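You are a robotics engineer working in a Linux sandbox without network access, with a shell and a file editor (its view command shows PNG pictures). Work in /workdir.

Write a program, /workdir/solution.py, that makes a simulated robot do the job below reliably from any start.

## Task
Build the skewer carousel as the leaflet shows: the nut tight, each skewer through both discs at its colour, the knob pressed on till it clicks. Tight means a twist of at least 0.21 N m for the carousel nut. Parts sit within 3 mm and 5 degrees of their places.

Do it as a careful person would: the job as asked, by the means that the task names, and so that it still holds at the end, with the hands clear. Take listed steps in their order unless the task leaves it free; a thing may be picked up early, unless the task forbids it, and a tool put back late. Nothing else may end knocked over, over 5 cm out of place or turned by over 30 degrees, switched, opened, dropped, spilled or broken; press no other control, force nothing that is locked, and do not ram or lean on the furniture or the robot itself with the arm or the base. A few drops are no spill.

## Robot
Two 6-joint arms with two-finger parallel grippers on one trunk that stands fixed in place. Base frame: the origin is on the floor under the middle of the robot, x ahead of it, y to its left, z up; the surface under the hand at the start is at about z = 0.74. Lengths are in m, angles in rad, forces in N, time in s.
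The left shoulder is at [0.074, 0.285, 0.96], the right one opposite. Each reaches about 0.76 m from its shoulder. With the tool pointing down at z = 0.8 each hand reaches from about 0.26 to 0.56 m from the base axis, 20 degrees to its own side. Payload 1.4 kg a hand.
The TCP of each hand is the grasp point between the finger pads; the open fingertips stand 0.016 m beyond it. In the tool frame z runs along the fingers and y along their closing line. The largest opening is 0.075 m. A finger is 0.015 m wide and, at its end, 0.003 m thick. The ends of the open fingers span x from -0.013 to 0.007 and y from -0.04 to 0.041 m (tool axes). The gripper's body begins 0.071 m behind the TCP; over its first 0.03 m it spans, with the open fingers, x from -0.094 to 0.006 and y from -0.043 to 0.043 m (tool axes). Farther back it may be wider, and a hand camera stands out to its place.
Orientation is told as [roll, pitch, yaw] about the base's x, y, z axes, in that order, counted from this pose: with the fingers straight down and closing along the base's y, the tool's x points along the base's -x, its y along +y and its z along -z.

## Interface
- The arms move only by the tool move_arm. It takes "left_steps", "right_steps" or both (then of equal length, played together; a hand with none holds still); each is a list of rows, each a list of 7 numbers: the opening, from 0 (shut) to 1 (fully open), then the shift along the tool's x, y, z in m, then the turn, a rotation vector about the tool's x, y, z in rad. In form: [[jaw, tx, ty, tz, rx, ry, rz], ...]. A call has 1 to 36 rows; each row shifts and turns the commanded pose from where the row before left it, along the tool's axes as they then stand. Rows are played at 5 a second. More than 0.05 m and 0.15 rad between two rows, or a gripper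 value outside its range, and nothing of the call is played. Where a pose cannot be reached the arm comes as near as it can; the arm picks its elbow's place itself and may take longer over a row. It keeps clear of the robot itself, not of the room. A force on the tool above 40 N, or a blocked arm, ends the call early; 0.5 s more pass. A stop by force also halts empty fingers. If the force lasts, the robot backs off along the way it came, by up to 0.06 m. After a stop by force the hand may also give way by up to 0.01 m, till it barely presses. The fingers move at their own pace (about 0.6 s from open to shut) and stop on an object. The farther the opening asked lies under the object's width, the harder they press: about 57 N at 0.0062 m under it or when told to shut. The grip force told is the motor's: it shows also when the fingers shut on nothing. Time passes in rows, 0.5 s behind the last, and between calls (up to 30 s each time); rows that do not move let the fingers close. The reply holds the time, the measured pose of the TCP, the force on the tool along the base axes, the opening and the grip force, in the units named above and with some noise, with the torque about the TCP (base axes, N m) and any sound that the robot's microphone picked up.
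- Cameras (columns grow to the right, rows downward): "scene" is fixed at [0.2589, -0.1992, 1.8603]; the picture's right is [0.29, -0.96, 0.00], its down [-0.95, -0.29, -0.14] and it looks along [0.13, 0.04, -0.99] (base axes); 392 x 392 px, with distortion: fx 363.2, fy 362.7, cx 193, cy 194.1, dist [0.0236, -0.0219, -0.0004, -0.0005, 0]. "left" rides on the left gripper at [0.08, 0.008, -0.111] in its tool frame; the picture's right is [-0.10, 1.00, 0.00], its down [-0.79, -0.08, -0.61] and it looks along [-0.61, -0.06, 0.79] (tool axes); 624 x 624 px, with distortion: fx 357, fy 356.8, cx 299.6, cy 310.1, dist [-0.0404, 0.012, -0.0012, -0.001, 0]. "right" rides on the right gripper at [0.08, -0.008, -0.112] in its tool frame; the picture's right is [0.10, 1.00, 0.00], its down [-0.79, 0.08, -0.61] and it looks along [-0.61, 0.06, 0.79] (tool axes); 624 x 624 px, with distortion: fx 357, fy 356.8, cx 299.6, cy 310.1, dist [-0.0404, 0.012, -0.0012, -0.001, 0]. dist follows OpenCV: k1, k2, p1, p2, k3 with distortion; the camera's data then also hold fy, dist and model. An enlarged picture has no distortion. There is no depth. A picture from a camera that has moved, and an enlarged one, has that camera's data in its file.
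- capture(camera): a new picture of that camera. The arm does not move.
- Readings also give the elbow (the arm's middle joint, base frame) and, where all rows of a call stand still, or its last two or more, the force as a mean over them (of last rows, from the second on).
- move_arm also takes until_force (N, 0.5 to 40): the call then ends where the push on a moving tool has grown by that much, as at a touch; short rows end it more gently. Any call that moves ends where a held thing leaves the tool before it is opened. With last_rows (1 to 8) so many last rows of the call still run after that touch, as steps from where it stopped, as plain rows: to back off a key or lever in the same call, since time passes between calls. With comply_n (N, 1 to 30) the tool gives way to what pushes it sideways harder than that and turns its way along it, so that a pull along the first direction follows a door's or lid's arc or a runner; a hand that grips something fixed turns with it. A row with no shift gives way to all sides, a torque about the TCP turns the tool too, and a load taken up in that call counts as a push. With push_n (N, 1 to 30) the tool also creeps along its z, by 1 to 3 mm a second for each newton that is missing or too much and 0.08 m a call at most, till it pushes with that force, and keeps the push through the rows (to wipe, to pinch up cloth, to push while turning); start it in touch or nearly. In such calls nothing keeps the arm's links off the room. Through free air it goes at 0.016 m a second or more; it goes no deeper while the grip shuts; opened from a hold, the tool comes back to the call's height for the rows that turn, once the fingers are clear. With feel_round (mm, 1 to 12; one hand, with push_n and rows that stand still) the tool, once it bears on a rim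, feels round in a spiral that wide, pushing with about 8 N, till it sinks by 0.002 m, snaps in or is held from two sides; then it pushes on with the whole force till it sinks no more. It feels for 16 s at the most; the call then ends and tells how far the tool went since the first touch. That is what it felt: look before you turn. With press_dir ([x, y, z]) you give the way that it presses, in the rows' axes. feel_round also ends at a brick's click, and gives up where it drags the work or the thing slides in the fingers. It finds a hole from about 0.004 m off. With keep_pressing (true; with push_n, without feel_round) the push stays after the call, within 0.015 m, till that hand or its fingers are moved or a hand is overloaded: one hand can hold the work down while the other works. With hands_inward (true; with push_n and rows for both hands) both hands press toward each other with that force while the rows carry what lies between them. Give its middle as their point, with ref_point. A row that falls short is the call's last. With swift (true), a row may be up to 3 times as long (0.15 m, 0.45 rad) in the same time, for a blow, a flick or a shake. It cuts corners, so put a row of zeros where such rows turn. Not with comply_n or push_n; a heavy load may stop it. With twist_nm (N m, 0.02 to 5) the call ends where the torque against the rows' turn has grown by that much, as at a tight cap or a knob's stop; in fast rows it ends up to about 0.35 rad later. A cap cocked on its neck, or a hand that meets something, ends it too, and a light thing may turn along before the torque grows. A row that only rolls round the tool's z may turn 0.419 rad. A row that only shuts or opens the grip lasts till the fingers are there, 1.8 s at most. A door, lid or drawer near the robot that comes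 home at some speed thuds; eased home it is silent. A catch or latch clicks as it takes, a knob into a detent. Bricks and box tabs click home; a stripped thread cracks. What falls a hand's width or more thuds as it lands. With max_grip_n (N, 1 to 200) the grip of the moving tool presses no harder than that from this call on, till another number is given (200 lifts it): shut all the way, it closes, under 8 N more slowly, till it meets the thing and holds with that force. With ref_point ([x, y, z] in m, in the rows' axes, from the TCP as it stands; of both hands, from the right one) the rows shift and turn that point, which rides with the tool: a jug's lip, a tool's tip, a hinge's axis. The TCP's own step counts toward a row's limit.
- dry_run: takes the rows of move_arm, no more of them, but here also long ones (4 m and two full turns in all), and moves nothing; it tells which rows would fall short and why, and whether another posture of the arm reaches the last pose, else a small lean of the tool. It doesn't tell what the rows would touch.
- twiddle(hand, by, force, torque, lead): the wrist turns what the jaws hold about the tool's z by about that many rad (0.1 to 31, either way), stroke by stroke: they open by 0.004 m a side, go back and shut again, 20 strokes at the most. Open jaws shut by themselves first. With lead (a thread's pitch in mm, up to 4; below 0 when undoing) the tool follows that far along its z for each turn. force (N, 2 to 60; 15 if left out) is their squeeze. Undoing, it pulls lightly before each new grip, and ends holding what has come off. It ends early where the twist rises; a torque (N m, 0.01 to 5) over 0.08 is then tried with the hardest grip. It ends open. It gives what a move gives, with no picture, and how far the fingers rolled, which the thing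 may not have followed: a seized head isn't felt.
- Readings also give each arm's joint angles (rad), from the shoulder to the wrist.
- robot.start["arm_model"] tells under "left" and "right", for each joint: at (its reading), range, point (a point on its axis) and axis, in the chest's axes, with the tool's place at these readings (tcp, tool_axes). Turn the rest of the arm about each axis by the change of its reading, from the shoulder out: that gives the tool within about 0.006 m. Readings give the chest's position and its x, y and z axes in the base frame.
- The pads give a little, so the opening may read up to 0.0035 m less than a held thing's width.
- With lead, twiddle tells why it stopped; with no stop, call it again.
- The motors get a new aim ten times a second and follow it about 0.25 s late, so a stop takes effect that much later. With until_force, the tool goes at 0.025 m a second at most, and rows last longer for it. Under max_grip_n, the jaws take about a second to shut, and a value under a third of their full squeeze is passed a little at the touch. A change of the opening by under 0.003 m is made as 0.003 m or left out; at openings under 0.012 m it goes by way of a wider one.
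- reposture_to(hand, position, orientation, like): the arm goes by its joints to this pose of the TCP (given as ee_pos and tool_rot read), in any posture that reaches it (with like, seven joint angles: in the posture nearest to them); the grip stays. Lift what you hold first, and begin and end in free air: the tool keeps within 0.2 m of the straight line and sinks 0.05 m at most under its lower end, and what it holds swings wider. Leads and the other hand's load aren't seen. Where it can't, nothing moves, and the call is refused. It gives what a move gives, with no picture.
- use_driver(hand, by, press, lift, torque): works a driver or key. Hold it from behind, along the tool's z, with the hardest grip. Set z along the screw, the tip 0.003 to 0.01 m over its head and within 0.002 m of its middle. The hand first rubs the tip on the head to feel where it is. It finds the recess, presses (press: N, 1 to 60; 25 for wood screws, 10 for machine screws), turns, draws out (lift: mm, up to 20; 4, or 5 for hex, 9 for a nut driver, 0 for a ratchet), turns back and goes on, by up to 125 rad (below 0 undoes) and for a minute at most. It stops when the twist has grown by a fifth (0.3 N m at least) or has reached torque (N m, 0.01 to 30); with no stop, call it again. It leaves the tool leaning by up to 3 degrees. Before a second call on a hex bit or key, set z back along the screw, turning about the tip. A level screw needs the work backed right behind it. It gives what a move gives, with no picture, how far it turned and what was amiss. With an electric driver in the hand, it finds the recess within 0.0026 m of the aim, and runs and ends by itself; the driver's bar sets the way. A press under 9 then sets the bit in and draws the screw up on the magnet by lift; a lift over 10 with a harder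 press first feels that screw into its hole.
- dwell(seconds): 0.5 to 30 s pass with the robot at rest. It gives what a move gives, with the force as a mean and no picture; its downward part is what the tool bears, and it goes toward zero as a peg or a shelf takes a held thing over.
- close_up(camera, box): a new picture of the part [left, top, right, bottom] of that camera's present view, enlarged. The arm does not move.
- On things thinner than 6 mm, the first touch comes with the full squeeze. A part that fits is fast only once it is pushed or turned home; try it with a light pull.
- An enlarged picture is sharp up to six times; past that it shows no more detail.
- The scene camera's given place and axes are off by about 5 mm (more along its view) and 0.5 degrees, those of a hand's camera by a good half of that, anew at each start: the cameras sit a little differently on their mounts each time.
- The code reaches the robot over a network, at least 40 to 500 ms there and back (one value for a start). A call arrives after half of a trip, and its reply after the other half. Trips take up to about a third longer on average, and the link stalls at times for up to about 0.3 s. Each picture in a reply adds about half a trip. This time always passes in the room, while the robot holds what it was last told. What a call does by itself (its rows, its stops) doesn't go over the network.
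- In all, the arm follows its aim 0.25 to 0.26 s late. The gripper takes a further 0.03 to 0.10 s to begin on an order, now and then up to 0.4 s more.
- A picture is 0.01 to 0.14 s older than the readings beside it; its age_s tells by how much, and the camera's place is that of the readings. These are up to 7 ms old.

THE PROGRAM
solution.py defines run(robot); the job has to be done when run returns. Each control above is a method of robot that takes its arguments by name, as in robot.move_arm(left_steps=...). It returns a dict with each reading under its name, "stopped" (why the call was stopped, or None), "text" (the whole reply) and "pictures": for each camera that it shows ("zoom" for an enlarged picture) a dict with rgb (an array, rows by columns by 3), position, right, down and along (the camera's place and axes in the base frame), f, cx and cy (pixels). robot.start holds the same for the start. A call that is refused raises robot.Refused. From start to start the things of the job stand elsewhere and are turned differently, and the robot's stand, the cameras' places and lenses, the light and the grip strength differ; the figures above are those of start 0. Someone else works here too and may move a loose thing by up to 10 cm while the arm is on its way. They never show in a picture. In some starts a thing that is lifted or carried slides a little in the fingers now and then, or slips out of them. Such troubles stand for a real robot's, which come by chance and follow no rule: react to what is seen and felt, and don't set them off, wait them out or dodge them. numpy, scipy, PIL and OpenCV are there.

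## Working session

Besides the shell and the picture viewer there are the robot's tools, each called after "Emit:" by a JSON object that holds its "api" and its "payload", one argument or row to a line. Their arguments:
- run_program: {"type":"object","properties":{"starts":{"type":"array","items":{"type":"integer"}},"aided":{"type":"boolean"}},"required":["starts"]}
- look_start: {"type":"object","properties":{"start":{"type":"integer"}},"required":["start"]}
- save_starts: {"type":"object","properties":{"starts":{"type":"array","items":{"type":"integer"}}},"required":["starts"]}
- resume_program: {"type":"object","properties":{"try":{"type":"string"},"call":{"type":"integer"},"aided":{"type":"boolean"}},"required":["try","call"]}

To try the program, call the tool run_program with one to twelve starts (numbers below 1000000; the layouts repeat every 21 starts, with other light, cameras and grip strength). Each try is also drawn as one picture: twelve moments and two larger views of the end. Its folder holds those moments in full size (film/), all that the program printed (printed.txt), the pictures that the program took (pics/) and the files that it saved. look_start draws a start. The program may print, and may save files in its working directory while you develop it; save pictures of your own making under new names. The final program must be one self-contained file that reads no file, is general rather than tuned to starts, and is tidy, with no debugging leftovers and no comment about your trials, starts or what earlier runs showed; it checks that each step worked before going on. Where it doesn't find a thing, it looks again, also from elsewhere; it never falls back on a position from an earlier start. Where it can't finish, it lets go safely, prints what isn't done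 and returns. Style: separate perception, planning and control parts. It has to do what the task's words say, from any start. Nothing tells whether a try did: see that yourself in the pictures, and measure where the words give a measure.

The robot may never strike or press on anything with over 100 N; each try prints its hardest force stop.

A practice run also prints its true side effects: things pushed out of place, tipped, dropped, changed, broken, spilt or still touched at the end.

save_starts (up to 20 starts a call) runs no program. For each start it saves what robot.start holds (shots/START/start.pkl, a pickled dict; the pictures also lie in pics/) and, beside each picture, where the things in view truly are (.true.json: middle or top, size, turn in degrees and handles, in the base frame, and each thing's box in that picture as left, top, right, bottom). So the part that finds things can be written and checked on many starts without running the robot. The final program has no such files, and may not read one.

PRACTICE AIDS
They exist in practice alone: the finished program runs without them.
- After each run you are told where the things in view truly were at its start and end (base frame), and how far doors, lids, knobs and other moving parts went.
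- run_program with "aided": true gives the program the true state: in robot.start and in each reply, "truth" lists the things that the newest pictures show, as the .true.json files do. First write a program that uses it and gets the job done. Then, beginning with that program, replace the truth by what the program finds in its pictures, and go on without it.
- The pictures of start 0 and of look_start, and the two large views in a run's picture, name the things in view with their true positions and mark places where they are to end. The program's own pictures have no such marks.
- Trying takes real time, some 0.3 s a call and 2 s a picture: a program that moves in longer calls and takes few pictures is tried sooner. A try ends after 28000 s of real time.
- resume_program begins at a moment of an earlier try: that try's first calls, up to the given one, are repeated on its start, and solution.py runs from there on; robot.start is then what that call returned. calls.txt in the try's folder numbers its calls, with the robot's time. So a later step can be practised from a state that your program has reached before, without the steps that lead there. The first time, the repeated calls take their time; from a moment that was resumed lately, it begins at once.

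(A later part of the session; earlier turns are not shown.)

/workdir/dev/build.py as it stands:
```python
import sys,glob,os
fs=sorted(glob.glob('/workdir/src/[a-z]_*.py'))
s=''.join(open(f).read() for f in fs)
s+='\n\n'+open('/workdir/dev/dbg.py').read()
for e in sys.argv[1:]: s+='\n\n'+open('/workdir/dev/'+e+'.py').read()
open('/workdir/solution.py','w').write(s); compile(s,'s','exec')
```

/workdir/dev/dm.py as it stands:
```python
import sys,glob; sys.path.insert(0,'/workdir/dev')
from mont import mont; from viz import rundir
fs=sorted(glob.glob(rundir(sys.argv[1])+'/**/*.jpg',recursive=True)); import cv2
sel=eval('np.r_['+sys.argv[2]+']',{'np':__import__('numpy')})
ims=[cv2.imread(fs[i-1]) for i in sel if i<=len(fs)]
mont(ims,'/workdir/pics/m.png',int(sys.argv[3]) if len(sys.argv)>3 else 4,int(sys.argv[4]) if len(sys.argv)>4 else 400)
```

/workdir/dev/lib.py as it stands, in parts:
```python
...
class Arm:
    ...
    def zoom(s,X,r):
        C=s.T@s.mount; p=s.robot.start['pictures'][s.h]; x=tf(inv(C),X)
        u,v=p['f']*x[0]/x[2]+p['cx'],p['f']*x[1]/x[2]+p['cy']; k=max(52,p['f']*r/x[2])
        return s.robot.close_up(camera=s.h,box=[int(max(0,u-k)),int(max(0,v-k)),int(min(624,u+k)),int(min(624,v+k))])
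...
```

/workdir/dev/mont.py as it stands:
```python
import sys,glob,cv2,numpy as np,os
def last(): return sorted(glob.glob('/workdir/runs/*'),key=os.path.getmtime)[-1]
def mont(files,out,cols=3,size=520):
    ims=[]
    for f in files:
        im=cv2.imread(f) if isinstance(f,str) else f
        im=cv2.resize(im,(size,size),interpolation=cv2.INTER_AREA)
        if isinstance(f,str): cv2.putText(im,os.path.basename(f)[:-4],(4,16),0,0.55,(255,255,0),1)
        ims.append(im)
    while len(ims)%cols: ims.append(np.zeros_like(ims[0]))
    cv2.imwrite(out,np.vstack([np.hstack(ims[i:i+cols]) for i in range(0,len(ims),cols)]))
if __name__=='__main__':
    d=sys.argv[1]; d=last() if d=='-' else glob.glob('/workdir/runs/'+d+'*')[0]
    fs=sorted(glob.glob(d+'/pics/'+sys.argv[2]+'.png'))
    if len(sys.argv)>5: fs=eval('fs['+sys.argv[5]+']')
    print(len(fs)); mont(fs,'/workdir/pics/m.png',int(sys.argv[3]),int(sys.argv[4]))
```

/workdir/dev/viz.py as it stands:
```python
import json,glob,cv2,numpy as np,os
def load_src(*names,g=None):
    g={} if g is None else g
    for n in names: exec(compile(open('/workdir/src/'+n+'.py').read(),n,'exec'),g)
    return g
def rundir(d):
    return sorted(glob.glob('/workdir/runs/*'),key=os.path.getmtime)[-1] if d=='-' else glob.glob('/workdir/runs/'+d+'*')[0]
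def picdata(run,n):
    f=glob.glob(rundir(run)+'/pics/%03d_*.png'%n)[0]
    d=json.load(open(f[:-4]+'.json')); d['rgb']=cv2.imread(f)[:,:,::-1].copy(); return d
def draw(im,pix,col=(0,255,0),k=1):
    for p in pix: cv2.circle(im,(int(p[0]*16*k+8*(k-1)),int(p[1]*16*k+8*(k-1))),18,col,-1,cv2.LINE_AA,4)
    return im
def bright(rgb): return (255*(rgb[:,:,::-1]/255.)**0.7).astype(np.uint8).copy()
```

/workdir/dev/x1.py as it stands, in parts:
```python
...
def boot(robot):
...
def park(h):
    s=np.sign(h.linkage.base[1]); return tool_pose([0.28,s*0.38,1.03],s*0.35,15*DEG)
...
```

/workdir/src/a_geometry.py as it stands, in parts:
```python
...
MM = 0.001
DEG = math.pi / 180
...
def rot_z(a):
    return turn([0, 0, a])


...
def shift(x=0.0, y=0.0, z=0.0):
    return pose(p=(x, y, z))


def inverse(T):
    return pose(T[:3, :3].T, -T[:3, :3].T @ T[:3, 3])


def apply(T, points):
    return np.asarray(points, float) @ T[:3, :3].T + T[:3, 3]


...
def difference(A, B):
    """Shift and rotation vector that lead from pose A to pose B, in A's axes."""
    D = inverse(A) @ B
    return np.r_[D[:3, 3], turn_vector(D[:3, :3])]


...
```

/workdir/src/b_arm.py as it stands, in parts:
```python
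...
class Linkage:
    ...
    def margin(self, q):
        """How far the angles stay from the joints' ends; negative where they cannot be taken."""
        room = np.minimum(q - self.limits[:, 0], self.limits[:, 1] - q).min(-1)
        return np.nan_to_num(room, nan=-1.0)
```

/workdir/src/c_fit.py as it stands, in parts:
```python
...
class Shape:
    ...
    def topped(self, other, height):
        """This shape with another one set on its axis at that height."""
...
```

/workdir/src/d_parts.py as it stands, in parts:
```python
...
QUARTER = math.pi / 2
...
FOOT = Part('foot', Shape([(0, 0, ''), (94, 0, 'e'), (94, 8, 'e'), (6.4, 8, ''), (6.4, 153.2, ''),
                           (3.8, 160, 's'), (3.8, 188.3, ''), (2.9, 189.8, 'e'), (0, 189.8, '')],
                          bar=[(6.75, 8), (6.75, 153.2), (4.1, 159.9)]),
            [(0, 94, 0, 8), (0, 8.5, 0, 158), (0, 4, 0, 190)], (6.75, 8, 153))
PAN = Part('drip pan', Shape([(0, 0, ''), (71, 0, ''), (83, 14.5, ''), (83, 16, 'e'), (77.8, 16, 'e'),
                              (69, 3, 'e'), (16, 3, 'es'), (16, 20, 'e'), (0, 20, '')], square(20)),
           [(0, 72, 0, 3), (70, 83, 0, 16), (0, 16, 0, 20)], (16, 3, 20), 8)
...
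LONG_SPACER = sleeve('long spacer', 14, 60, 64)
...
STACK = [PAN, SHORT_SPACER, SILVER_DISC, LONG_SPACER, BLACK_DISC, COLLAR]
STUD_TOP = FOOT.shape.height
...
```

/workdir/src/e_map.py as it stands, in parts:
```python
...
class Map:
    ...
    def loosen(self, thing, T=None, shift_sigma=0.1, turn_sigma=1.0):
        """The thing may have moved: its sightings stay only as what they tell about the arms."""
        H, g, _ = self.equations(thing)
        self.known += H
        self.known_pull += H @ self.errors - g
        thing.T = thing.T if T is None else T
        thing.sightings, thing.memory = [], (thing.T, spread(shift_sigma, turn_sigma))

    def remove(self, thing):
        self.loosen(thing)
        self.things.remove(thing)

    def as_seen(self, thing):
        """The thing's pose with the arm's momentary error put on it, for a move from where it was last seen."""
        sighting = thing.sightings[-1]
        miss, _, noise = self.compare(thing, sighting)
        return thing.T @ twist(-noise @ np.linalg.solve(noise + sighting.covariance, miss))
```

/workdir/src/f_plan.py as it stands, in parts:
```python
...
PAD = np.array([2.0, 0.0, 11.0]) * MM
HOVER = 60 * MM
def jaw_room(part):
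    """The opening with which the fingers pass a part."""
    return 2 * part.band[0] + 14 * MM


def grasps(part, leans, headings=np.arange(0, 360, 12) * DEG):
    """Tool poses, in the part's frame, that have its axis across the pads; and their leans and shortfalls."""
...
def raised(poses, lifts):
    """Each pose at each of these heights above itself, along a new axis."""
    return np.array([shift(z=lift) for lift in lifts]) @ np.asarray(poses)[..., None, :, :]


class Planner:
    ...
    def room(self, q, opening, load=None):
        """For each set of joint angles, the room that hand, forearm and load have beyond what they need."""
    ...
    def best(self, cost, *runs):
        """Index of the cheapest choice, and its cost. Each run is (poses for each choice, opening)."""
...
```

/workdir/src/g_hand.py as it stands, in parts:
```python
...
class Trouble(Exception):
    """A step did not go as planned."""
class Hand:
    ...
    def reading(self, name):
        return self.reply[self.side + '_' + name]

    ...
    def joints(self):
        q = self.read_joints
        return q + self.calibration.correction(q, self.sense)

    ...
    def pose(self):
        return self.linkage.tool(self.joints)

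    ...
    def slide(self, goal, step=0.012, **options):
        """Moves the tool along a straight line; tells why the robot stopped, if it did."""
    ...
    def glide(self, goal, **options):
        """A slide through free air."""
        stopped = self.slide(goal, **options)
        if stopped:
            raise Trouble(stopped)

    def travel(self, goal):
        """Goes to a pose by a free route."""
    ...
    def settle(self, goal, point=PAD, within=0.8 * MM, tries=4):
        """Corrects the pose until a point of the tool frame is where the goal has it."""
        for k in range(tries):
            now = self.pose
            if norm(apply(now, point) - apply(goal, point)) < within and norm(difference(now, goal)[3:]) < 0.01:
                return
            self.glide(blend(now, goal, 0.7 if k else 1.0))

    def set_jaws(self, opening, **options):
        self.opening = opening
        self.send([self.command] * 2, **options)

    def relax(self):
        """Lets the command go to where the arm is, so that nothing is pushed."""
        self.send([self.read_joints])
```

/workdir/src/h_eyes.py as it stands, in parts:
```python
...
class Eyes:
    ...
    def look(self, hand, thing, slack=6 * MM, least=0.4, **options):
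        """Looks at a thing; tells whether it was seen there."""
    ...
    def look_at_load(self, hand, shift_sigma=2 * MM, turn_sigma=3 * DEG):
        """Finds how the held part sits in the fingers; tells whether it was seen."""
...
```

Emit:
{"api": "run_program", "payload": {
  "starts": [3],
  "aided": true
}}

```text
start 3: the program ran to its end; ended at 75 s after 36 calls; force stops 0; side effects: none; picture: runs/015_start3/film.png
truly, at the start (base frame, m): carousel foot middle [0.435, 0.004, 0.835], turned -85.0 degrees; drip pan middle [0.436, -0.227, 0.758], turned 117.0 degrees; short spacer middle [0.473, 0.334, 0.756], turned 177.0 degrees; silver skewer disc middle [0.543, 0.226, 0.758], turned -87.0 degrees; long spacer middle [0.597, 0.381, 0.778], turned 112.0 degrees; black skewer disc middle [0.352, 0.225, 0.758], turned -177.0 degrees; brass collar middle [0.372, 0.398, 0.755], turned -39.0 degrees; red skewer middle [0.344, -0.364, 0.809], turned -93.0 degrees; green skewer middle [0.416, -0.367, 0.809], turned -93.0 degrees; red skewer middle [0.38, -0.365, 0.809], turned -93.0 degrees; green skewer middle [0.524, -0.373, 0.809], turned -93.0 degrees; red skewer middle [0.452, -0.369, 0.809], turned -93.0 degrees; green skewer middle [0.56, -0.375, 0.809], turned -93.0 degrees; red skewer middle [0.488, -0.371, 0.809], turned -93.0 degrees; green skewer middle [0.596, -0.377, 0.809], turned -93.0 degrees; carousel nut middle [0.622, -0.215, 0.755], turned -1.0 degrees
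truly, at the end (base frame, m): carousel foot middle [0.435, 0.004, 0.835], turned -85.0 degrees; drip pan middle [0.436, -0.227, 0.758], turned 117.0 degrees; short spacer middle [0.473, 0.334, 0.756], turned 177.0 degrees; silver skewer disc middle [0.543, 0.226, 0.758], turned -87.0 degrees; long spacer middle [0.597, 0.381, 0.778], turned 112.0 degrees; black skewer disc middle [0.352, 0.225, 0.758], turned -177.0 degrees; brass collar middle [0.372, 0.398, 0.755], turned -39.0 degrees; red skewer middle [0.344, -0.364, 0.809], turned -93.0 degrees; green skewer middle [0.416, -0.367, 0.809], turned -93.0 degrees; red skewer middle [0.38, -0.365, 0.809], turned -93.0 degrees; green skewer middle [0.524, -0.373, 0.809], turned -93.0 degrees; red skewer middle [0.452, -0.369, 0.809], turned -93.0 degrees; green skewer middle [0.56, -0.375, 0.809], turned -93.0 degrees; red skewer middle [0.488, -0.371, 0.809], turned -93.0 degrees; green skewer middle [0.596, -0.377, 0.809], turned -93.0 degrees; carousel nut middle [0.622, -0.215, 0.755], turned -1.0 degrees
fingers 0.8482148741917895 [-1.8 -0.7  6.1]
  [1 t=12 l] look foot score 0.78 tilt 1.5 err [-1.2  3.8 -3.7] yaw 0.8 true tilt 0 sd [0.1 0.1 0.2 0.1 0.1 1.1]
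  [2 t=15 l] look foot score 0.80 tilt 0.6 err [9.  1.9 2.5] yaw 1.7 true tilt 0 sd [0.1 0.2 0.2 0.1 0.1 0.8]
  [3 t=19 l] look foot score 0.74 tilt 0.3 err [ 6.9  1.8 -1.2] yaw -0.4 true tilt 0 sd [0.1 0.1 0.2 0.1 0.1 0.8]
  [4 t=24 l] look silver disc score 0.83 tilt 0.4 err [4.8 3.1 0.2] yaw -0.1 true tilt 0 sd [0.  0.1 0.1 0.1 0.1 0.1]
  [5 t=28 l] look silver disc score 0.76 tilt 0.3 err [5.8 0.4 0.9] yaw -0.3 true tilt 0 sd [0.1 0.1 0.1 0.1 0.1 0.1]
  [6 t=32 l] look silver disc score 0.79 tilt 0.4 err [ 5.3  1.6 -1.3] yaw -0.1 true tilt 0 sd [0.1 0.1 0.1 0.1 0.1 0.1]
  [7 t=36 l] look black disc score 0.90 tilt 0.4 err [ 4.6  1.1 -1.4] yaw -0.1 true tilt 0 sd [0.  0.  0.1 0.1 0.1 0.1]
  [8 t=39 l] look black disc score 0.87 tilt 0.4 err [ 4.8  1.  -1.5] yaw -0.0 true tilt 0 sd [0.1 0.  0.1 0.1 0.1 0.1]
  [9 t=43 l] look black disc score 0.88 tilt 0.6 err [ 4.6  1.2 -2.5] yaw 0.1 true tilt 0 sd [0.1 0.1 0.1 0.1 0.1 0.1]
left [-0.   0.2 -0.3 -1.  -0.  -1. ] [ 0.  -0.2 -0.3  0.5  0.1 -0. ] [-0.8  0.   0.3 -0.6 -0.3 -0.1] [-2.2 -0.7  6.2 -1.6 -2.7  7.3]
fingers 0.8152780914884629 [ 1.  -1.1  1.1]
  [10 t=52 r] look foot score 0.76 tilt 2.0 err [-0.1  8.8  2.7] yaw 0.0 true tilt 0 sd [0.1 0.1 0.2 0.1 0.1 1.1]
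  [11 t=55 r] look foot score 0.71 tilt 0.4 err [ 3.7 -6.   0.2] yaw -0.4 true tilt 0 sd [0.2 0.1 0.2 0.1 0.1 0.9]
  [12 t=59 r] look foot score 0.79 tilt 0.1 err [ 1.  -6.6  1.1] yaw -1.3 true tilt 0 sd [0.1 0.1 0.2 0.1 0.  0.7]
  [13 t=63 r] look drip pan score 0.88 tilt 0.6 err [-4.6 -9.1 -0.3] yaw -0.2 true tilt 0 sd [0.  0.  0.1 0.1 0.1 2.2]
  [14 t=66 r] look drip pan score 0.84 tilt 0.6 err [-4.  -7.3 -1. ] yaw -0.3 true tilt 0 sd [0.1 0.1 0.1 0.1 0.1 2.9]
  [15 t=71 r] look drip pan score 0.83 tilt 0.6 err [-2.9 -7.2 -0.4] yaw -0.6 true tilt 0 sd [0.1 0.1 0.1 0.1 0.1 2.8]
right [-0.4 -0.1 -0.1  1.1 -1.7 -0.9] [ 0.   0.7  0.4  0.8  0.1 -0. ] [-0.6  0.1  0.4 -0.5 -0.1 -0.1] [ 1.2 -0.7  1.1  4.4  4.  -4.4]
foot [ 5.9  1.  -0.1 -0.1 -0.  -1.2]
drip pan [-5.1  5.9 -0.6  0.5  0.2 -0.5]
silver disc [ 7.   4.1 -0.6 -0.1  0.2 -1.2]
black disc [-3.5  3.9 -1.5 -0.2 -0.4 -1. ]
```

```bash
cd /workdir; cat > dev/x2.py <<'E'
def say(h,label):
    r=h.reply; extra={k:v for k,v in r.items() if 'sound' in k or 'heard' in k}
    L=[l for l in r['text'].split('\n') if not l.startswith(('left_','right_','chest','clock','truth'))]
    print(' ',label,'t=%.0f'%r['clock'],'F',np.array(r.get(h.side+'_mean force',h.reading('ft_force'))),'M',h.reading('ft_torque'),'gap %.1f'%(h.reading('finger_gap')*1000),'grip',h.reading('grasp_force'),extra or '',' | '.join(L)[:300])
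def plan(hand,thing,goals,lifts,wish,leans):
    G,lean,rise=grasps(thing.part,leans); P=hand.planner; w=jaw_room(thing.part)
    cost=(np.abs(lean-wish)/(12*DEG)+rise/(3*MM))[:,None]+np.zeros(len(goals))
    pick=raised(thing.T@G,[0,0.02,HOVER])[:,None]; place=raised(np.array(goals)[None]@G[:,None],lifts)
    t=time.time(); ch,c=P.best(cost,(pick,w),(place,w))
    if ch is None: raise Trouble('no grasp')
    print('plan',thing.part.name,'lean %.0f rise %.1f cost %.2f %.1fs'%(lean[ch[0]]/DEG,rise[ch[0]]*1000,c,time.time()-t),'q',hand.linkage.joints(pick[ch[0],0,0])/DEG,hand.linkage.joints(place[ch][0])/DEG)
    return G[ch[0]],ch[1]
def take(world,eyes,hand,thing,grasp,lift=0.03):
    hand.opening=jaw_room(thing.part)
    hand.travel(shift(z=HOVER)@thing.T@grasp)
    assert eyes.look(hand,thing,slack=0.012)
    goal=world.as_seen(thing)@grasp
    hand.glide(shift(z=0.022)@goal); assert eyes.look(hand,thing)
    seen=world.as_seen(thing); goal=seen@grasp
    hand.settle(shift(z=0.018)@goal,within=1.0*MM)
    st=hand.slide(goal,step=0.004,until_force=8); say(hand,'down'); hand.settle(goal,within=1.0*MM,tries=2); print('  at',difference(goal,hand.pose)*1000)
    hand.hold=inverse(hand.pose)@seen; hand.hold[1,3]-=apply(hand.hold,[0,0,apply(grasp,PAD)[2]])[1]
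    hand.set_jaws(0); say(hand,'shut'); world.remove(thing); hand.load=thing.part
    hand.glide(shift(z=lift)@hand.pose,step=0.008); say(hand,'lifted')
    h0=hand.hold; assert eyes.look_at_load(hand); print('  hold change',difference(h0,hand.hold)*1000)
def stack(world,eyes,hand,thing,foot,wish):
    part=thing.part; turns=[pose(rot_z(k*QUARTER)) for k in range(4)]
    top=STUD_TOP+8*MM; engaged=max(part.seat,0.153-part.shape.height-0.012 if part is not LONG_SPACER else 0.1)
    grasp,k=plan(hand,thing,[foot.T@t for t in turns],[top+0.015,top,engaged+0.001],wish*DEG,np.arange(20,56,2.5)*DEG)
    take(world,eyes,hand,thing,grasp)
    at=lambda F,z:F@turns[k]@shift(z=z)@inverse(hand.hold)
    hand.travel(at(foot.T,top+0.012))
    h0=hand.hold; assert eyes.look_at_load(hand); print('  hold change',difference(h0,hand.hold)*1000)
    eyes.look(hand,foot); F=world.as_seen(foot); print('  local',difference(foot.T,F)*1000)
    hole=hand.hold[:3,3]
    hand.glide(at(F,top)); hand.settle(at(F,top-0.004),hole); print('  at',difference(at(F,top-.004),hand.pose)*1000)
    zs=np.arange(engaged,part.seat,-0.002)[::1]; zs=np.r_[zs,part.seat]
    q=hand.linkage.joints(np.array([at(F,z) for z in zs])); ok=(hand.planner.room(q,jaw_room(part))>0)&(hand.linkage.margin(q)>0.03); low=zs[max(0,np.argmin(np.r_[ok,False])-1)]
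    print('  lowest %.0f seat %.0f'%(low*1000,part.seat*1000))
    st=hand.slide(at(F,low),step=0.005,until_force=10); say(hand,'lowered'); print('  at',difference(F@turns[k],hand.pose@hand.hold)*1000)
    eyes.look_at_load(hand)
    hand.relax(); hand.set_jaws(jaw_room(part)); say(hand,'opened'); hand.load=None
    hand.glide(hand.pose@shift(z=-0.06)); say(hand,'away')
    foot.riders.append((part,turns[k]@shift(z=part.seat))); foot.shape=foot.shape.topped(part.shape,part.seat); world.loosen(foot,None,2*MM,2*DEG)
    eyes.look(hand,foot)
def run(robot):
    world,eyes,H,TH=boot(robot); foot=TH[FOOT]
    for part in STACK:
        h=H['right' if part is PAN else 'left']
        stack(world,eyes,h,TH[part],foot,50 if part.seat<0.05 else 38)
        if part is PAN: h.travel(park(h))
    h.travel(park(h))
E
python3 dev/build.py x1 x2
```

```text
(no output)
```

Emit:
{"api": "run_program", "payload": {
  "starts": [3],
  "aided": true
}}

```text
start 3: the program ran to its end; ended at 298 s after 178 calls; force stops 0; side effects: none; picture: runs/016_start3/film.png
truly, at the start (base frame, m): carousel foot middle [0.435, 0.004, 0.835], turned -85.0 degrees; drip pan middle [0.436, -0.227, 0.758], turned 117.0 degrees; short spacer middle [0.473, 0.334, 0.756], turned 177.0 degrees; silver skewer disc middle [0.543, 0.226, 0.758], turned -87.0 degrees; long spacer middle [0.597, 0.381, 0.778], turned 112.0 degrees; black skewer disc middle [0.352, 0.225, 0.758], turned -177.0 degrees; brass collar middle [0.372, 0.398, 0.755], turned -39.0 degrees; red skewer middle [0.344, -0.364, 0.809], turned -93.0 degrees; green skewer middle [0.416, -0.367, 0.809], turned -93.0 degrees; red skewer middle [0.38, -0.365, 0.809], turned -93.0 degrees; green skewer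 middle [0.524, -0.373, 0.809], turned -93.0 degrees; red skewer middle [0.452, -0.369, 0.809], turned -93.0 degrees; green skewer middle [0.56, -0.375, 0.809], turned -93.0 degrees; red skewer middle [0.488, -0.371, 0.809], turned -93.0 degrees; green skewer middle [0.596, -0.377, 0.809], turned -93.0 degrees; carousel nut middle [0.622, -0.215, 0.755], turned -1.0 degrees
truly, at the end (base frame, m): carousel foot middle [0.435, 0.004, 0.835], turned -85.0 degrees; drip pan middle [0.435, 0.004, 0.762], turned -175.0 degrees; short spacer middle [0.435, 0.004, 0.78], turned 95.0 degrees; silver skewer disc middle [0.435, 0.004, 0.798], turned -85.0 degrees; long spacer middle [0.435, 0.004, 0.838], turned 95.0 degrees; black skewer disc middle [0.435, 0.004, 0.878], turned -176.0 degrees; brass collar middle [0.435, 0.004, 0.895], turned -85.0 degrees; red skewer middle [0.344, -0.364, 0.809], turned -93.0 degrees; green skewer middle [0.416, -0.367, 0.809], turned -93.0 degrees; red skewer middle [0.38, -0.365, 0.809], turned -93.0 degrees; green skewer middle [0.524, -0.373, 0.809], turned -93.0 degrees; red skewer middle [0.452, -0.369, 0.809], turned -93.0 degrees; green skewer middle [0.56, -0.375, 0.809], turned -93.0 degrees; red skewer middle [0.488, -0.371, 0.809], turned -93.0 degrees; green skewer middle [0.596, -0.377, 0.809], turned -93.0 degrees; carousel nut middle [0.622, -0.215, 0.755], turned -1.0 degrees
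[0.1 0.1 0.  0.  0.1 0.1]
  opened t=253 F [ 0.  -0.9 -1. ] M [0.01, 0.02, 0.01] gap 45.9 grip 0.1  left joints allow a turn about the tool's z of: [2.443, -1.745]
  away t=255 F [ 2.7 -2.5  0.4] M [-0.06, -0.01, -0.03] gap 45.9 grip 0.0  left joints allow a turn about the tool's z of: [2.443, -1.745]
  [50 t=255 l] look foot score 0.67 tilt 0.5 err [ 0.8 -5.5  1.7] yaw 0.5 true tilt 0 sd [0.1 0.2 0.1 0.1 0.  2.7]
plan brass collar lean 38 rise 0.0 cost 0.05 0.0s q [ 19.7  17.9 149.8 -24.7  -6.5  -8.6] [-38.8  21.   86.6  35.2   0.4   0.6]
  [51 t=261 l] look brass collar score 0.82 tilt 0.6 err [ 7.  -2.8 -2.8] yaw -0.9 true tilt 0 sd [0.1 0.1 0.1 0.1 0.1 0.6]
  [52 t=263 l] look brass collar score 0.86 tilt 0.5 err [ 7.9 -3.3 -1.9] yaw -1.0 true tilt 0 sd [0.1 0.1 0.1 0.1 0.1 0.6]
  down t=267 F [0.5 0.8 1.1] M [-0.03, 0.03, -0.02] gap 49.8 grip 0.1  left joints allow a turn about the tool's z of: [1.92, -2.269]
  at [-0.1 -0.1  0.2  0.3 -3.   1.9]
  shut t=270 F [-0.6  0.1  0.5] M [-0.02, -0.05, -0.02] gap 35.0 grip 54.3  left joints allow a turn about the tool's z of: [1.92, -2.269]
  lifted t=272 F [-0.1 -0.5 -3.8] M [-0.01, -0.03, 0.03] gap 35.0 grip 54.2  left joints allow a turn about the tool's z of: [1.92, -2.269]
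  [53 t=272 l] load brass collar score 0.89 tilt 0.7 err [ 7.2 -2.8 -1.9] yaw -1.0 true tilt 0 sd [0.1 0.1 0.  0.1 0.1 0.5]
  hold change [-0.3  0.1  0.2 -0.4 -1.4 -0.4]
  [54 t=280 l] load brass collar score 0.89 tilt 0.8 err [ 2.3 -6.3 -0.8] yaw -0.6 true tilt 1 sd [0.1 0.1 0.  0.1 0.1 0.5]
  hold change [ 0.1  0.1 -0.1 -0.2  1.4 -0.1]
  [55 t=280 l] look foot score 0.71 tilt 0.3 err [ 1.8 -6.6  2.4] yaw -0.5 true tilt 0 sd [0.4 0.4 0.2 0.1 0.1 2.3]
  local [ 1.1  0.8  1.4  1.1 -2.8 -0.1]
  at [-0.4  0.1  0.  -2.4  0.5  0.5]
  lowest 144 seat 144
  lowered t=288 F [-0.1 -0.1  0.6] M [0.06, 0.0, -0.03] gap 35.0 grip 54.1  left joints allow a turn about the tool's z of: [2.094, -2.094]
  at [ -0.3  -0.3 144.8   1.5  -1.3   1.5]
  [56 t=288 l] load brass collar score 0.81 tilt 0.1 err [ 1.1 -5.6 -2.3] yaw -1.0 true tilt 0 sd [0.1 0.1 0.  0.1 0.1 0.6]
  opened t=291 F [ 0.  -0.1  0.2] M [-0.03, 0.04, 0.02] gap 50.0 grip 0.1  left joints allow a turn about the tool's z of: [2.094, -2.094]
  away t=293 F [ 3.8 -1.3  0.9] M [-0.03, -0.02, -0.04] gap 50.0 grip 0.0  left joints allow a turn about the tool's z of: [2.094, -2.094]
  [57 t=293 l] look foot score 0.71 tilt 0.3 err [ 1.1 -5.9  1.3] yaw -1.0 true tilt 0 sd [0.2 0.2 0.1 0.1 0.1 8. ]
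```

```bash
cd /workdir; sed -n '25,200p' runs/016*/printed.txt | sed 's/ [a-z]* joints allow.*\]//; s/ sd \[.*//' | cut -c1-170 | grep -v "hold change\|^  at \[" | head -90; python3 dev/dm.py 016 16:24,29,30,34,36 4 420
```

```text
  [16 t=81 r] look drip pan score 0.69 tilt 0.6 err [-4.2 -7.9 -1.4] yaw -0.6 true tilt 0
  [17 t=83 r] look drip pan score 0.65 tilt 0.5 err [-4.2 -7.6 -0.4] yaw -0.2 true tilt 0
  down t=86 F [ 0.  -0.4  2.3] M [-0.03, 0.03, 0.02] gap 46.1 grip 0.0 
  shut t=88 F [-1.7 -0.8  1.7] M [0.18, -0.07, 0.06] gap 31.1 grip 53.6 
  lifted t=90 F [ 1.8 -1.  -4.9] M [0.0, 0.0, -0.01] gap 31.1 grip 54.0 
  [18 t=90 r] load drip pan score 0.62 tilt 2.1 err [-2.7 -6.6  0.4] yaw -0.3 true tilt 2
  [19 t=97 r] load drip pan score 0.60 tilt 1.9 err [ 2.  -4.   0.4] yaw -0.0 true tilt 2
  [20 t=97 r] look foot score 0.68 tilt 0.5 err [ 1.4 -4.8  1.4] yaw -0.5 true tilt 0
  local [-1.   0.1  0.6  2.   2.1  1.4]
  lowest 65 seat 8
  lowered t=108 F [0.9 1.1 0. ] M [-0.03, 0.07, -0.05] gap 31.1 grip 54.4 
  [21 t=108 r] load drip pan score 0.58 tilt 0.4 err [ 0.9 -5.6 -0.3] yaw -0.6 true tilt 0
  opened t=112 F [-0.1  0.2 -0. ] M [0.01, -0.01, 0.03] gap 46.1 grip 0.0 
  away t=114 F [ 2.9  1.3 -1.2] M [-0.03, -0.03, -0.08] gap 46.1 grip 0.0 
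  [22 t=114 r] look foot score 0.64 tilt 0.2 err [ 0.5 -6.2  3.5] yaw -0.3 true tilt 0
plan short spacer lean 50 rise 0.0 cost 0.15 0.0s q [  3.2  30.9 140.4 -41.1   4.4   3.7] [-30.1  18.2  95.6  25.2 -31.8 -31. ]
  [23 t=123 l] look short spacer score 0.89 tilt 0.5 err [ 7.  -4.6 -2.3] yaw -0.8 true tilt 0
  [24 t=125 l] look short spacer score 0.90 tilt 0.5 err [ 7.8 -5.2 -1.8] yaw -0.7 true tilt 0
  down t=128 F [-1.3 -0.3  2.1] M [-0.02, 0.04, -0.01] gap 44.0 grip 0.0 
  shut t=130 F [-1.3 -0.2  1.8] M [-0.02, -0.02, 0.01] gap 28.4 grip 54.1 
  lifted t=131 F [ 0.1 -0.6 -3.2] M [-0.02, -0.06, -0.03] gap 28.4 grip 54.4 
  [25 t=131 l] load short spacer score 0.91 tilt 0.6 err [ 7.2 -4.9 -1.1] yaw -0.8 true tilt 0
  [26 t=138 l] load short spacer score 0.88 tilt 0.1 err [ 2.2 -6.5 -0. ] yaw -1.0 true tilt 0
  [27 t=138 l] look foot score 0.59 tilt 0.2 err [ 2.5 -6.4 -0.3] yaw -1.6 true tilt 0
  local [-0.2  0.4 -0.1  0.3  0.6  0.4]
  lowest 67 seat 28
  lowered t=150 F [-1.  -0.6  1.4] M [-0.01, 0.05, 0.03] gap 28.4 grip 54.5 
  [28 t=150 l] load short spacer score 0.71 tilt 0.4 err [ 2. -6. -0.] yaw -0.9 true tilt 0
  opened t=153 F [-1.1 -0.4  0.7] M [-0.03, 0.01, 0.01] gap 44.4 grip 0.1 
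  away t=155 F [ 3.  -2.  -1.2] M [0.06, -0.02, 0.06] gap 44.4 grip 0.1 
  [29 t=155 l] look foot score 0.72 tilt 0.1 err [ 2.  -5.8  3.1] yaw -1.3 true tilt 0
plan silver disc lean 50 rise 0.0 cost 0.29 0.0s q [ -4.7  40.4 116.8 -24.6 -17.5 -15.8] [-42.2  12.5 103.5  15.2  12.1  10.4]
  [30 t=158 l] look silver disc score 0.80 tilt 0.2 err [ 5.6 -8.6 -2. ] yaw -1.1 true tilt 0
  [31 t=160 l] look silver disc score 0.78 tilt 0.2 err [ 4.6 -8.9 -2.1] yaw -1.2 true tilt 0
  down t=163 F [-2.9  0.6  2.2] M [-0.01, 0.06, -0.03] gap 44.4 grip 0.2 
  shut t=166 F [-1.4 -0.9  0. ] M [0.07, -0.06, 0.02] gap 30.9 grip 54.1 
  lifted t=167 F [-0.3 -0.4 -3.4] M [0.0, -0.05, 0.02] gap 30.9 grip 53.8 
  [32 t=167 l] load silver disc score 0.80 tilt 1.5 err [ 6.3 -6.7 -2. ] yaw -1.0 true tilt 1
  [33 t=175 l] load silver disc score 0.41 tilt 3.4 err [ 7.  -8.9 -0.1] yaw -0.8 true tilt 2
  [34 t=175 l] look foot score 0.71 tilt 1.4 err [ 2.8 -7.   0.5] yaw -1.6 true tilt 0
  local [ 1.2  1.5  1.2  6.8 -6.2  0.8]
  lowest 44 seat 44
  lowered t=182 F [ 2.  -1.6 -3.7] M [-0.01, -0.01, -0.01] gap 30.7 grip 53.6  | stopped in row 14 (left hand): the force on the tool changed by as much as was asked; the
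  [35 t=182 l] load silver disc score 0.71 tilt 2.3 err [ 1.8 -6.  -0. ] yaw -0.8 true tilt 2
  opened t=184 F [ 1.2 -0.5 -1.2] M [0.02, 0.02, 0.0] gap 45.6 grip 0.0 {'heard': 'thud'} | heard: thud
  away t=186 F [ 2.4 -1.4 -0.6] M [-0.04, -0.01, -0.06] gap 45.6 grip 0.1 
  [36 t=186 l] look foot score 0.66 tilt 0.3 err [ 1.7 -6.4  1.9] yaw -2.2 true tilt 0
plan long spacer lean 38 rise 0.0 cost 0.08 0.0s q [ 11.   45.9  86.2  12.  -11.4 -15.3] [-40.7  21.8  76.6  45.    8.3  11. ]
  [37 t=192 l] look long spacer score 0.81 tilt 0.5 err [ 8.1 -6.8 -1.9] yaw -0.9 true tilt 0
  [38 t=194 l] look long spacer score 0.82 tilt 0.5 err [ 7.9 -7.8 -1.9] yaw -0.9 true tilt 0
  down t=197 F [ 0.4 -0.4  1.6] M [-0.02, 0.09, -0.02] gap 41.7 grip 0.0 
  shut t=200 F [1.9 0.4 0.1] M [0.05, 0.06, 0.02] gap 26.7 grip 54.1 
  lifted t=201 F [ 1.8  1.2 -1.8] M [-0.03, -0.02, -0.01] gap 26.7 grip 53.8 
  [39 t=201 l] load long spacer score 0.93 tilt 0.7 err [ 7.3 -7.1 -2.1] yaw -0.7 true tilt 0
  [40 t=208 l] load long spacer score 0.90 tilt 0.6 err [ 2.1 -5.2  0.2] yaw -1.0 true tilt 1
  [41 t=208 l] look foot score 0.72 tilt 1.0 err [ 1.7 -5.2  1.6] yaw -2.1 true tilt 0
  local [ 0.3  1.1  0.8  5.7 -4.6  0.8]
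  lowest 64 seat 64
  lowered t=216 F [-2.3  1.9 -3. ] M [-0.01, -0.01, 0.04] gap 26.7 grip 54.2  | stopped in row 14 (left hand): the force on the tool changed by as much as was asked; the 
  [42 t=216 l] load long spacer score 0.86 tilt 0.8 err [ 1.9 -5.4 -0.3] yaw -0.8 true tilt 1
  opened t=219 F [ 1.7 -1.3 -0.9] M [0.0, 0.05, 0.0] gap 41.7 grip 0.1 
  away t=221 F [ 2.4 -1.7 -0.3] M [-0.02, -0.01, -0.02] gap 41.7 grip 0.1 
  [43 t=221 l] look foot score 0.58 tilt 0.6 err [ 0.8 -5.6  1.9] yaw -1.6 true tilt 0
plan black disc lean 38 rise 0.0 cost 0.31 0.0s q [-12.9  14.4 154.2 -25.4  -5.5  -7.4] [-41.8  22.3  83.5  38.7  12.6  17. ]
  [44 t=225 l] look black disc score 0.88 tilt 0.5 err [ 4.  -3.9 -2.3] yaw -1.0 true tilt 0
  [45 t=227 l] look black disc score 0.87 tilt 0.3 err [ 5.  -4.5 -1.5] yaw -1.0 true tilt 0
  down t=230 F [ 0.1 -0.8  3.3] M [0.03, 0.08, -0.02] gap 45.6 grip 0.1 
  shut t=232 F [-0.8  0.   0.7] M [0.01, -0.02, -0.04] gap 30.9 grip 53.8 
  lifted t=233 F [-0.1 -0.5 -4.3] M [0.0, -0.09, -0.02] gap 30.9 grip 54.2 
  [46 t=233 l] load black disc score 0.86 tilt 1.0 err [ 5.8 -4.8 -1.8] yaw -1.1 true tilt 1
  [47 t=241 l] load black disc score 0.85 tilt 1.2 err [ 1.8 -6.4  0.2] yaw -1.2 true tilt 1
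  [48 t=241 l] look foot score 0.65 tilt 0.3 err [ 2.2 -6.3  3.4] yaw -2.4 true tilt 0
  local [ 0.9  1.1  1.6  1.1 -2.6  0.3]
  lowest 124 seat 124
  lowered t=251 F [ 0.5  0.4 -0.7] M [0.06, 0.05, 0.02] gap 30.9 grip 54.7 
  [49 t=251 l] load black disc score 0.82 tilt 0.2 err [ 1.7 -5.6 -2.9] yaw -0.7 true tilt 0
  opened t=253 F [ 0.  -0.9 -1. ] M [0.01, 0.02, 0.01] gap 45.9 grip 0.1 
  away t=255 F [ 2.7 -2.5  0.4] M [-0.06, -0.01, -0.03] gap 45.9 grip 0.0 
  [50 t=255 l] look foot score 0.67 tilt 0.5 err [ 0.8 -5.5  1.7] yaw 0.5 true tilt 0
plan brass collar lean 38 rise 0.0 cost 0.05 0.0s q [ 19.7  17.9 149.8 -24.7  -6.5  -8.6] [-38.8  21.   86.6  35.2   0.4   0.6]
  [51 t=261 l] look brass collar score 0.82 tilt 0.6 err [ 7.  -2.8 -2.8] yaw -0.9 true tilt 0
  [52 t=263 l] look brass collar score 0.86 tilt 0.5 err [ 7.9 -3.3 -1.9] yaw -1.0 true tilt 0
  down t=267 F [0.5 0.8 1.1] M [-0.03, 0.03, -0.02] gap 49.8 grip 0.1 
  shut t=270 F [-0.6  0.1  0.5] M [-0.02, -0.05, -0.02] gap 35.0 grip 54.3 
  lifted t=272 F [-0.1 -0.5 -3.8] M [-0.01, -0.03, 0.03] gap 35.0 grip 54.2 
  [53 t=272 l] load brass collar score 0.89 tilt 0.7 err [ 7.2 -2.8 -1.9] yaw -1.0 true tilt 0
  [54 t=280 l] load brass collar score 0.89 tilt 0.8 err [ 2.3 -6.3 -0.8] yaw -0.6 true tilt 1
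  [55 t=280 l] look foot score 0.71 tilt 0.3 err [ 1.8 -6.6  2.4] yaw -0.5 true tilt 0
  local [ 1.1  0.8  1.4  1.1 -2.8 -0.1]
  lowest 144 seat 144
```

View /workdir/pics/m.png

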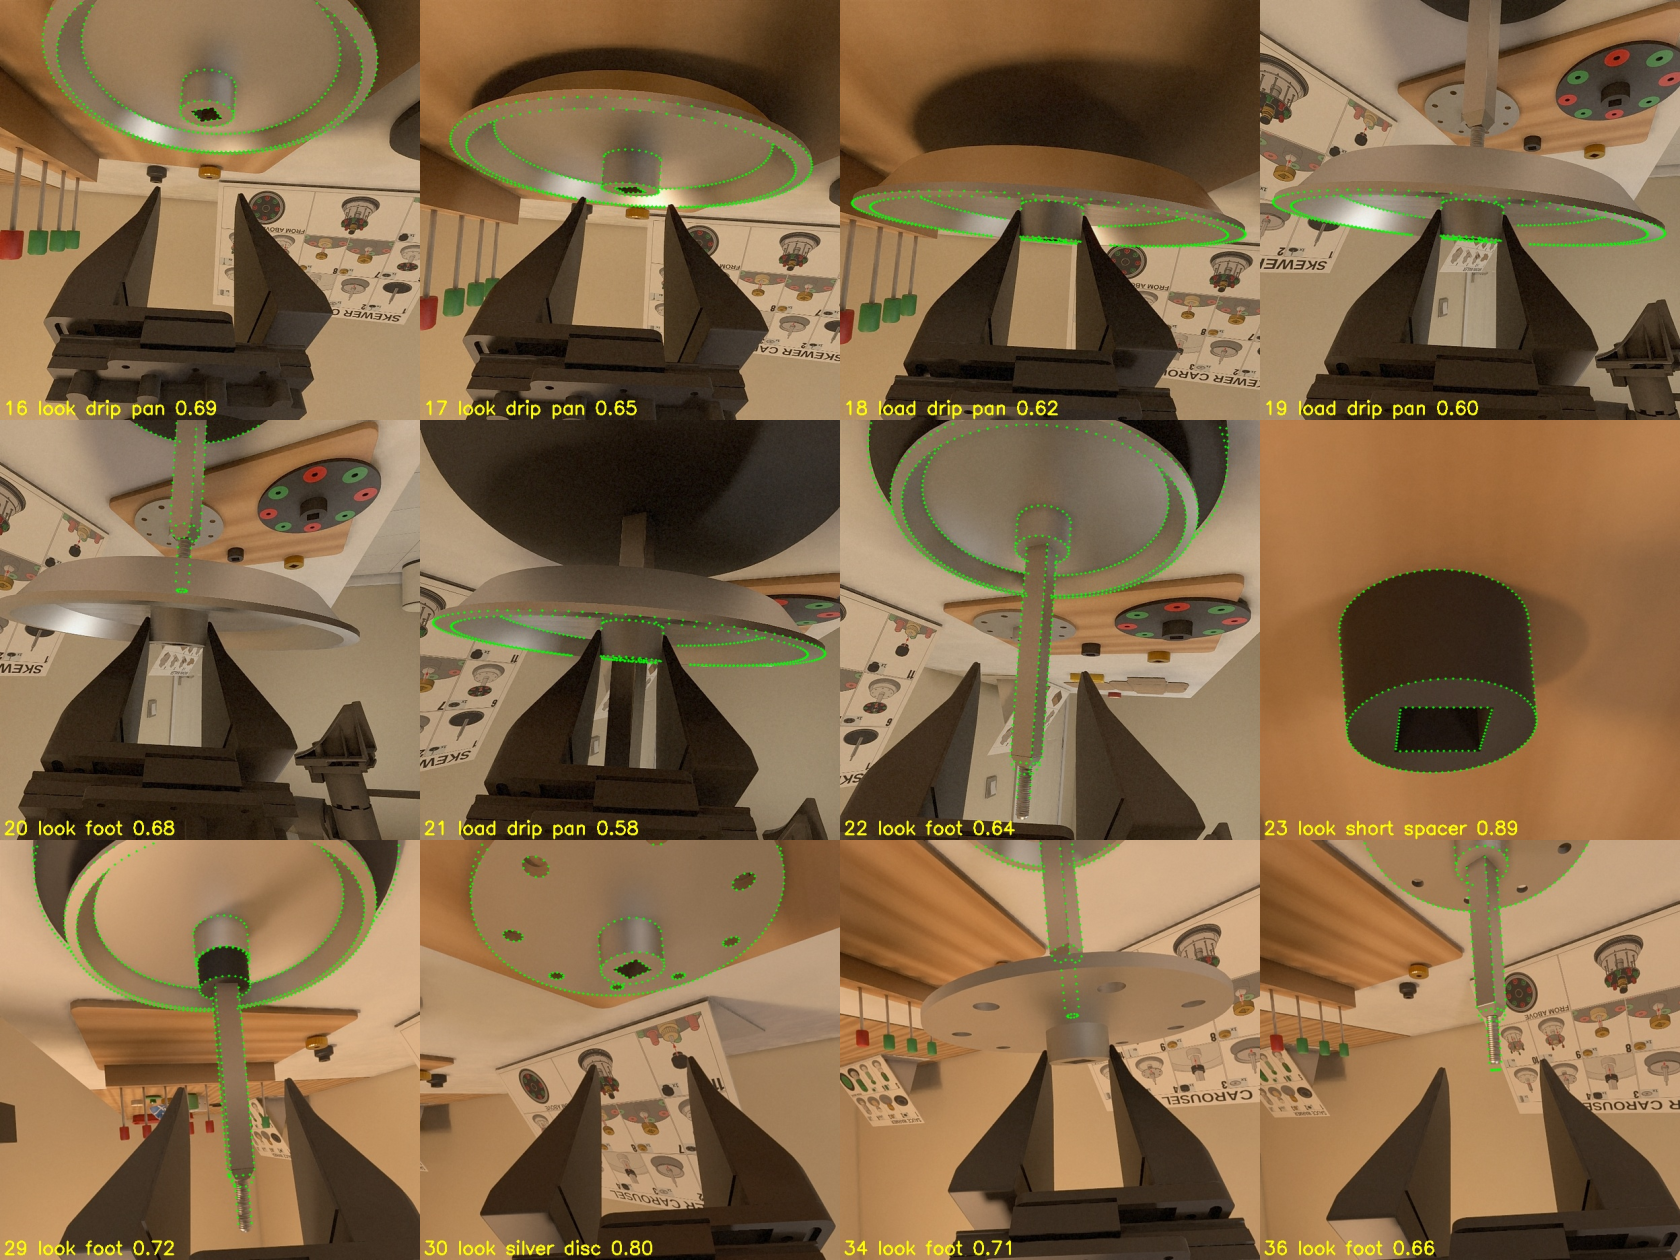

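```bash
cd /workdir; ls runs/016*/pics | head -70 | tr '\n' ' '; python3 - <<'E'
import sys; sys.path.insert(0,'/workdir/dev')
import glob,cv2,numpy as np
from viz import *
fs=sorted(glob.glob('/workdir/runs/016*/pics/*zoom.png'))
a=bright(cv2.imread(fs[2+1])[:,:,::-1]); b=bright(cv2.imread(fs[22])[:,:,::-1]); c=bright(cv2.imread(fs[23])[:,:,::-1]); d=bright(cv2.imread(fs[20])[:,:,::-1])
cv2.imwrite('/workdir/pics/m.png',np.vstack([np.hstack([a,b]),np.hstack([c,d])]))
E
```

```text
000_left.json 000_left.png 000_right.json 000_right.png 000_scene.json 000_scene.png 004_zoom.json 004_zoom.png 007_zoom.json 007_zoom.png 009_zoom.json 009_zoom.png 012_zoom.json 012_zoom.png 015_zoom.json 015_zoom.png 017_zoom.json 017_zoom.png 020_zoom.json 020_zoom.png 022_zoom.json 022_zoom.png 025_zoom.json 025_zoom.png 027_zoom.json 027_zoom.png 030_zoom.json 030_zoom.png 033_zoom.json 033_zoom.png 035_zoom.json 035_zoom.png 038_zoom.json 038_zoom.png 040_zoom.json 040_zoom.png 043_zoom.json 043_zoom.png 045_zoom.json 045_zoom.png 050_zoom.json 050_zoom.png 052_zoom.json 052_zoom.png 059_zoom.json 059_zoom.png 062_zoom.json 062_zoom.png 063_zoom.json 063_zoom.png 070_zoom.json 070_zoom.png 074_zoom.json 074_zoom.png 079_zoom.json 079_zoom.png 081_zoom.json 081_zoom.png 087_zoom.json 087_zoom.png 090_zoom.json 090_zoom.png 091_zoom.json 091_zoom.png 099_zoom.json 099_zoom.png 103_zoom.json 103_zoom.png 105_zoom.json 105_zoom.png 
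```

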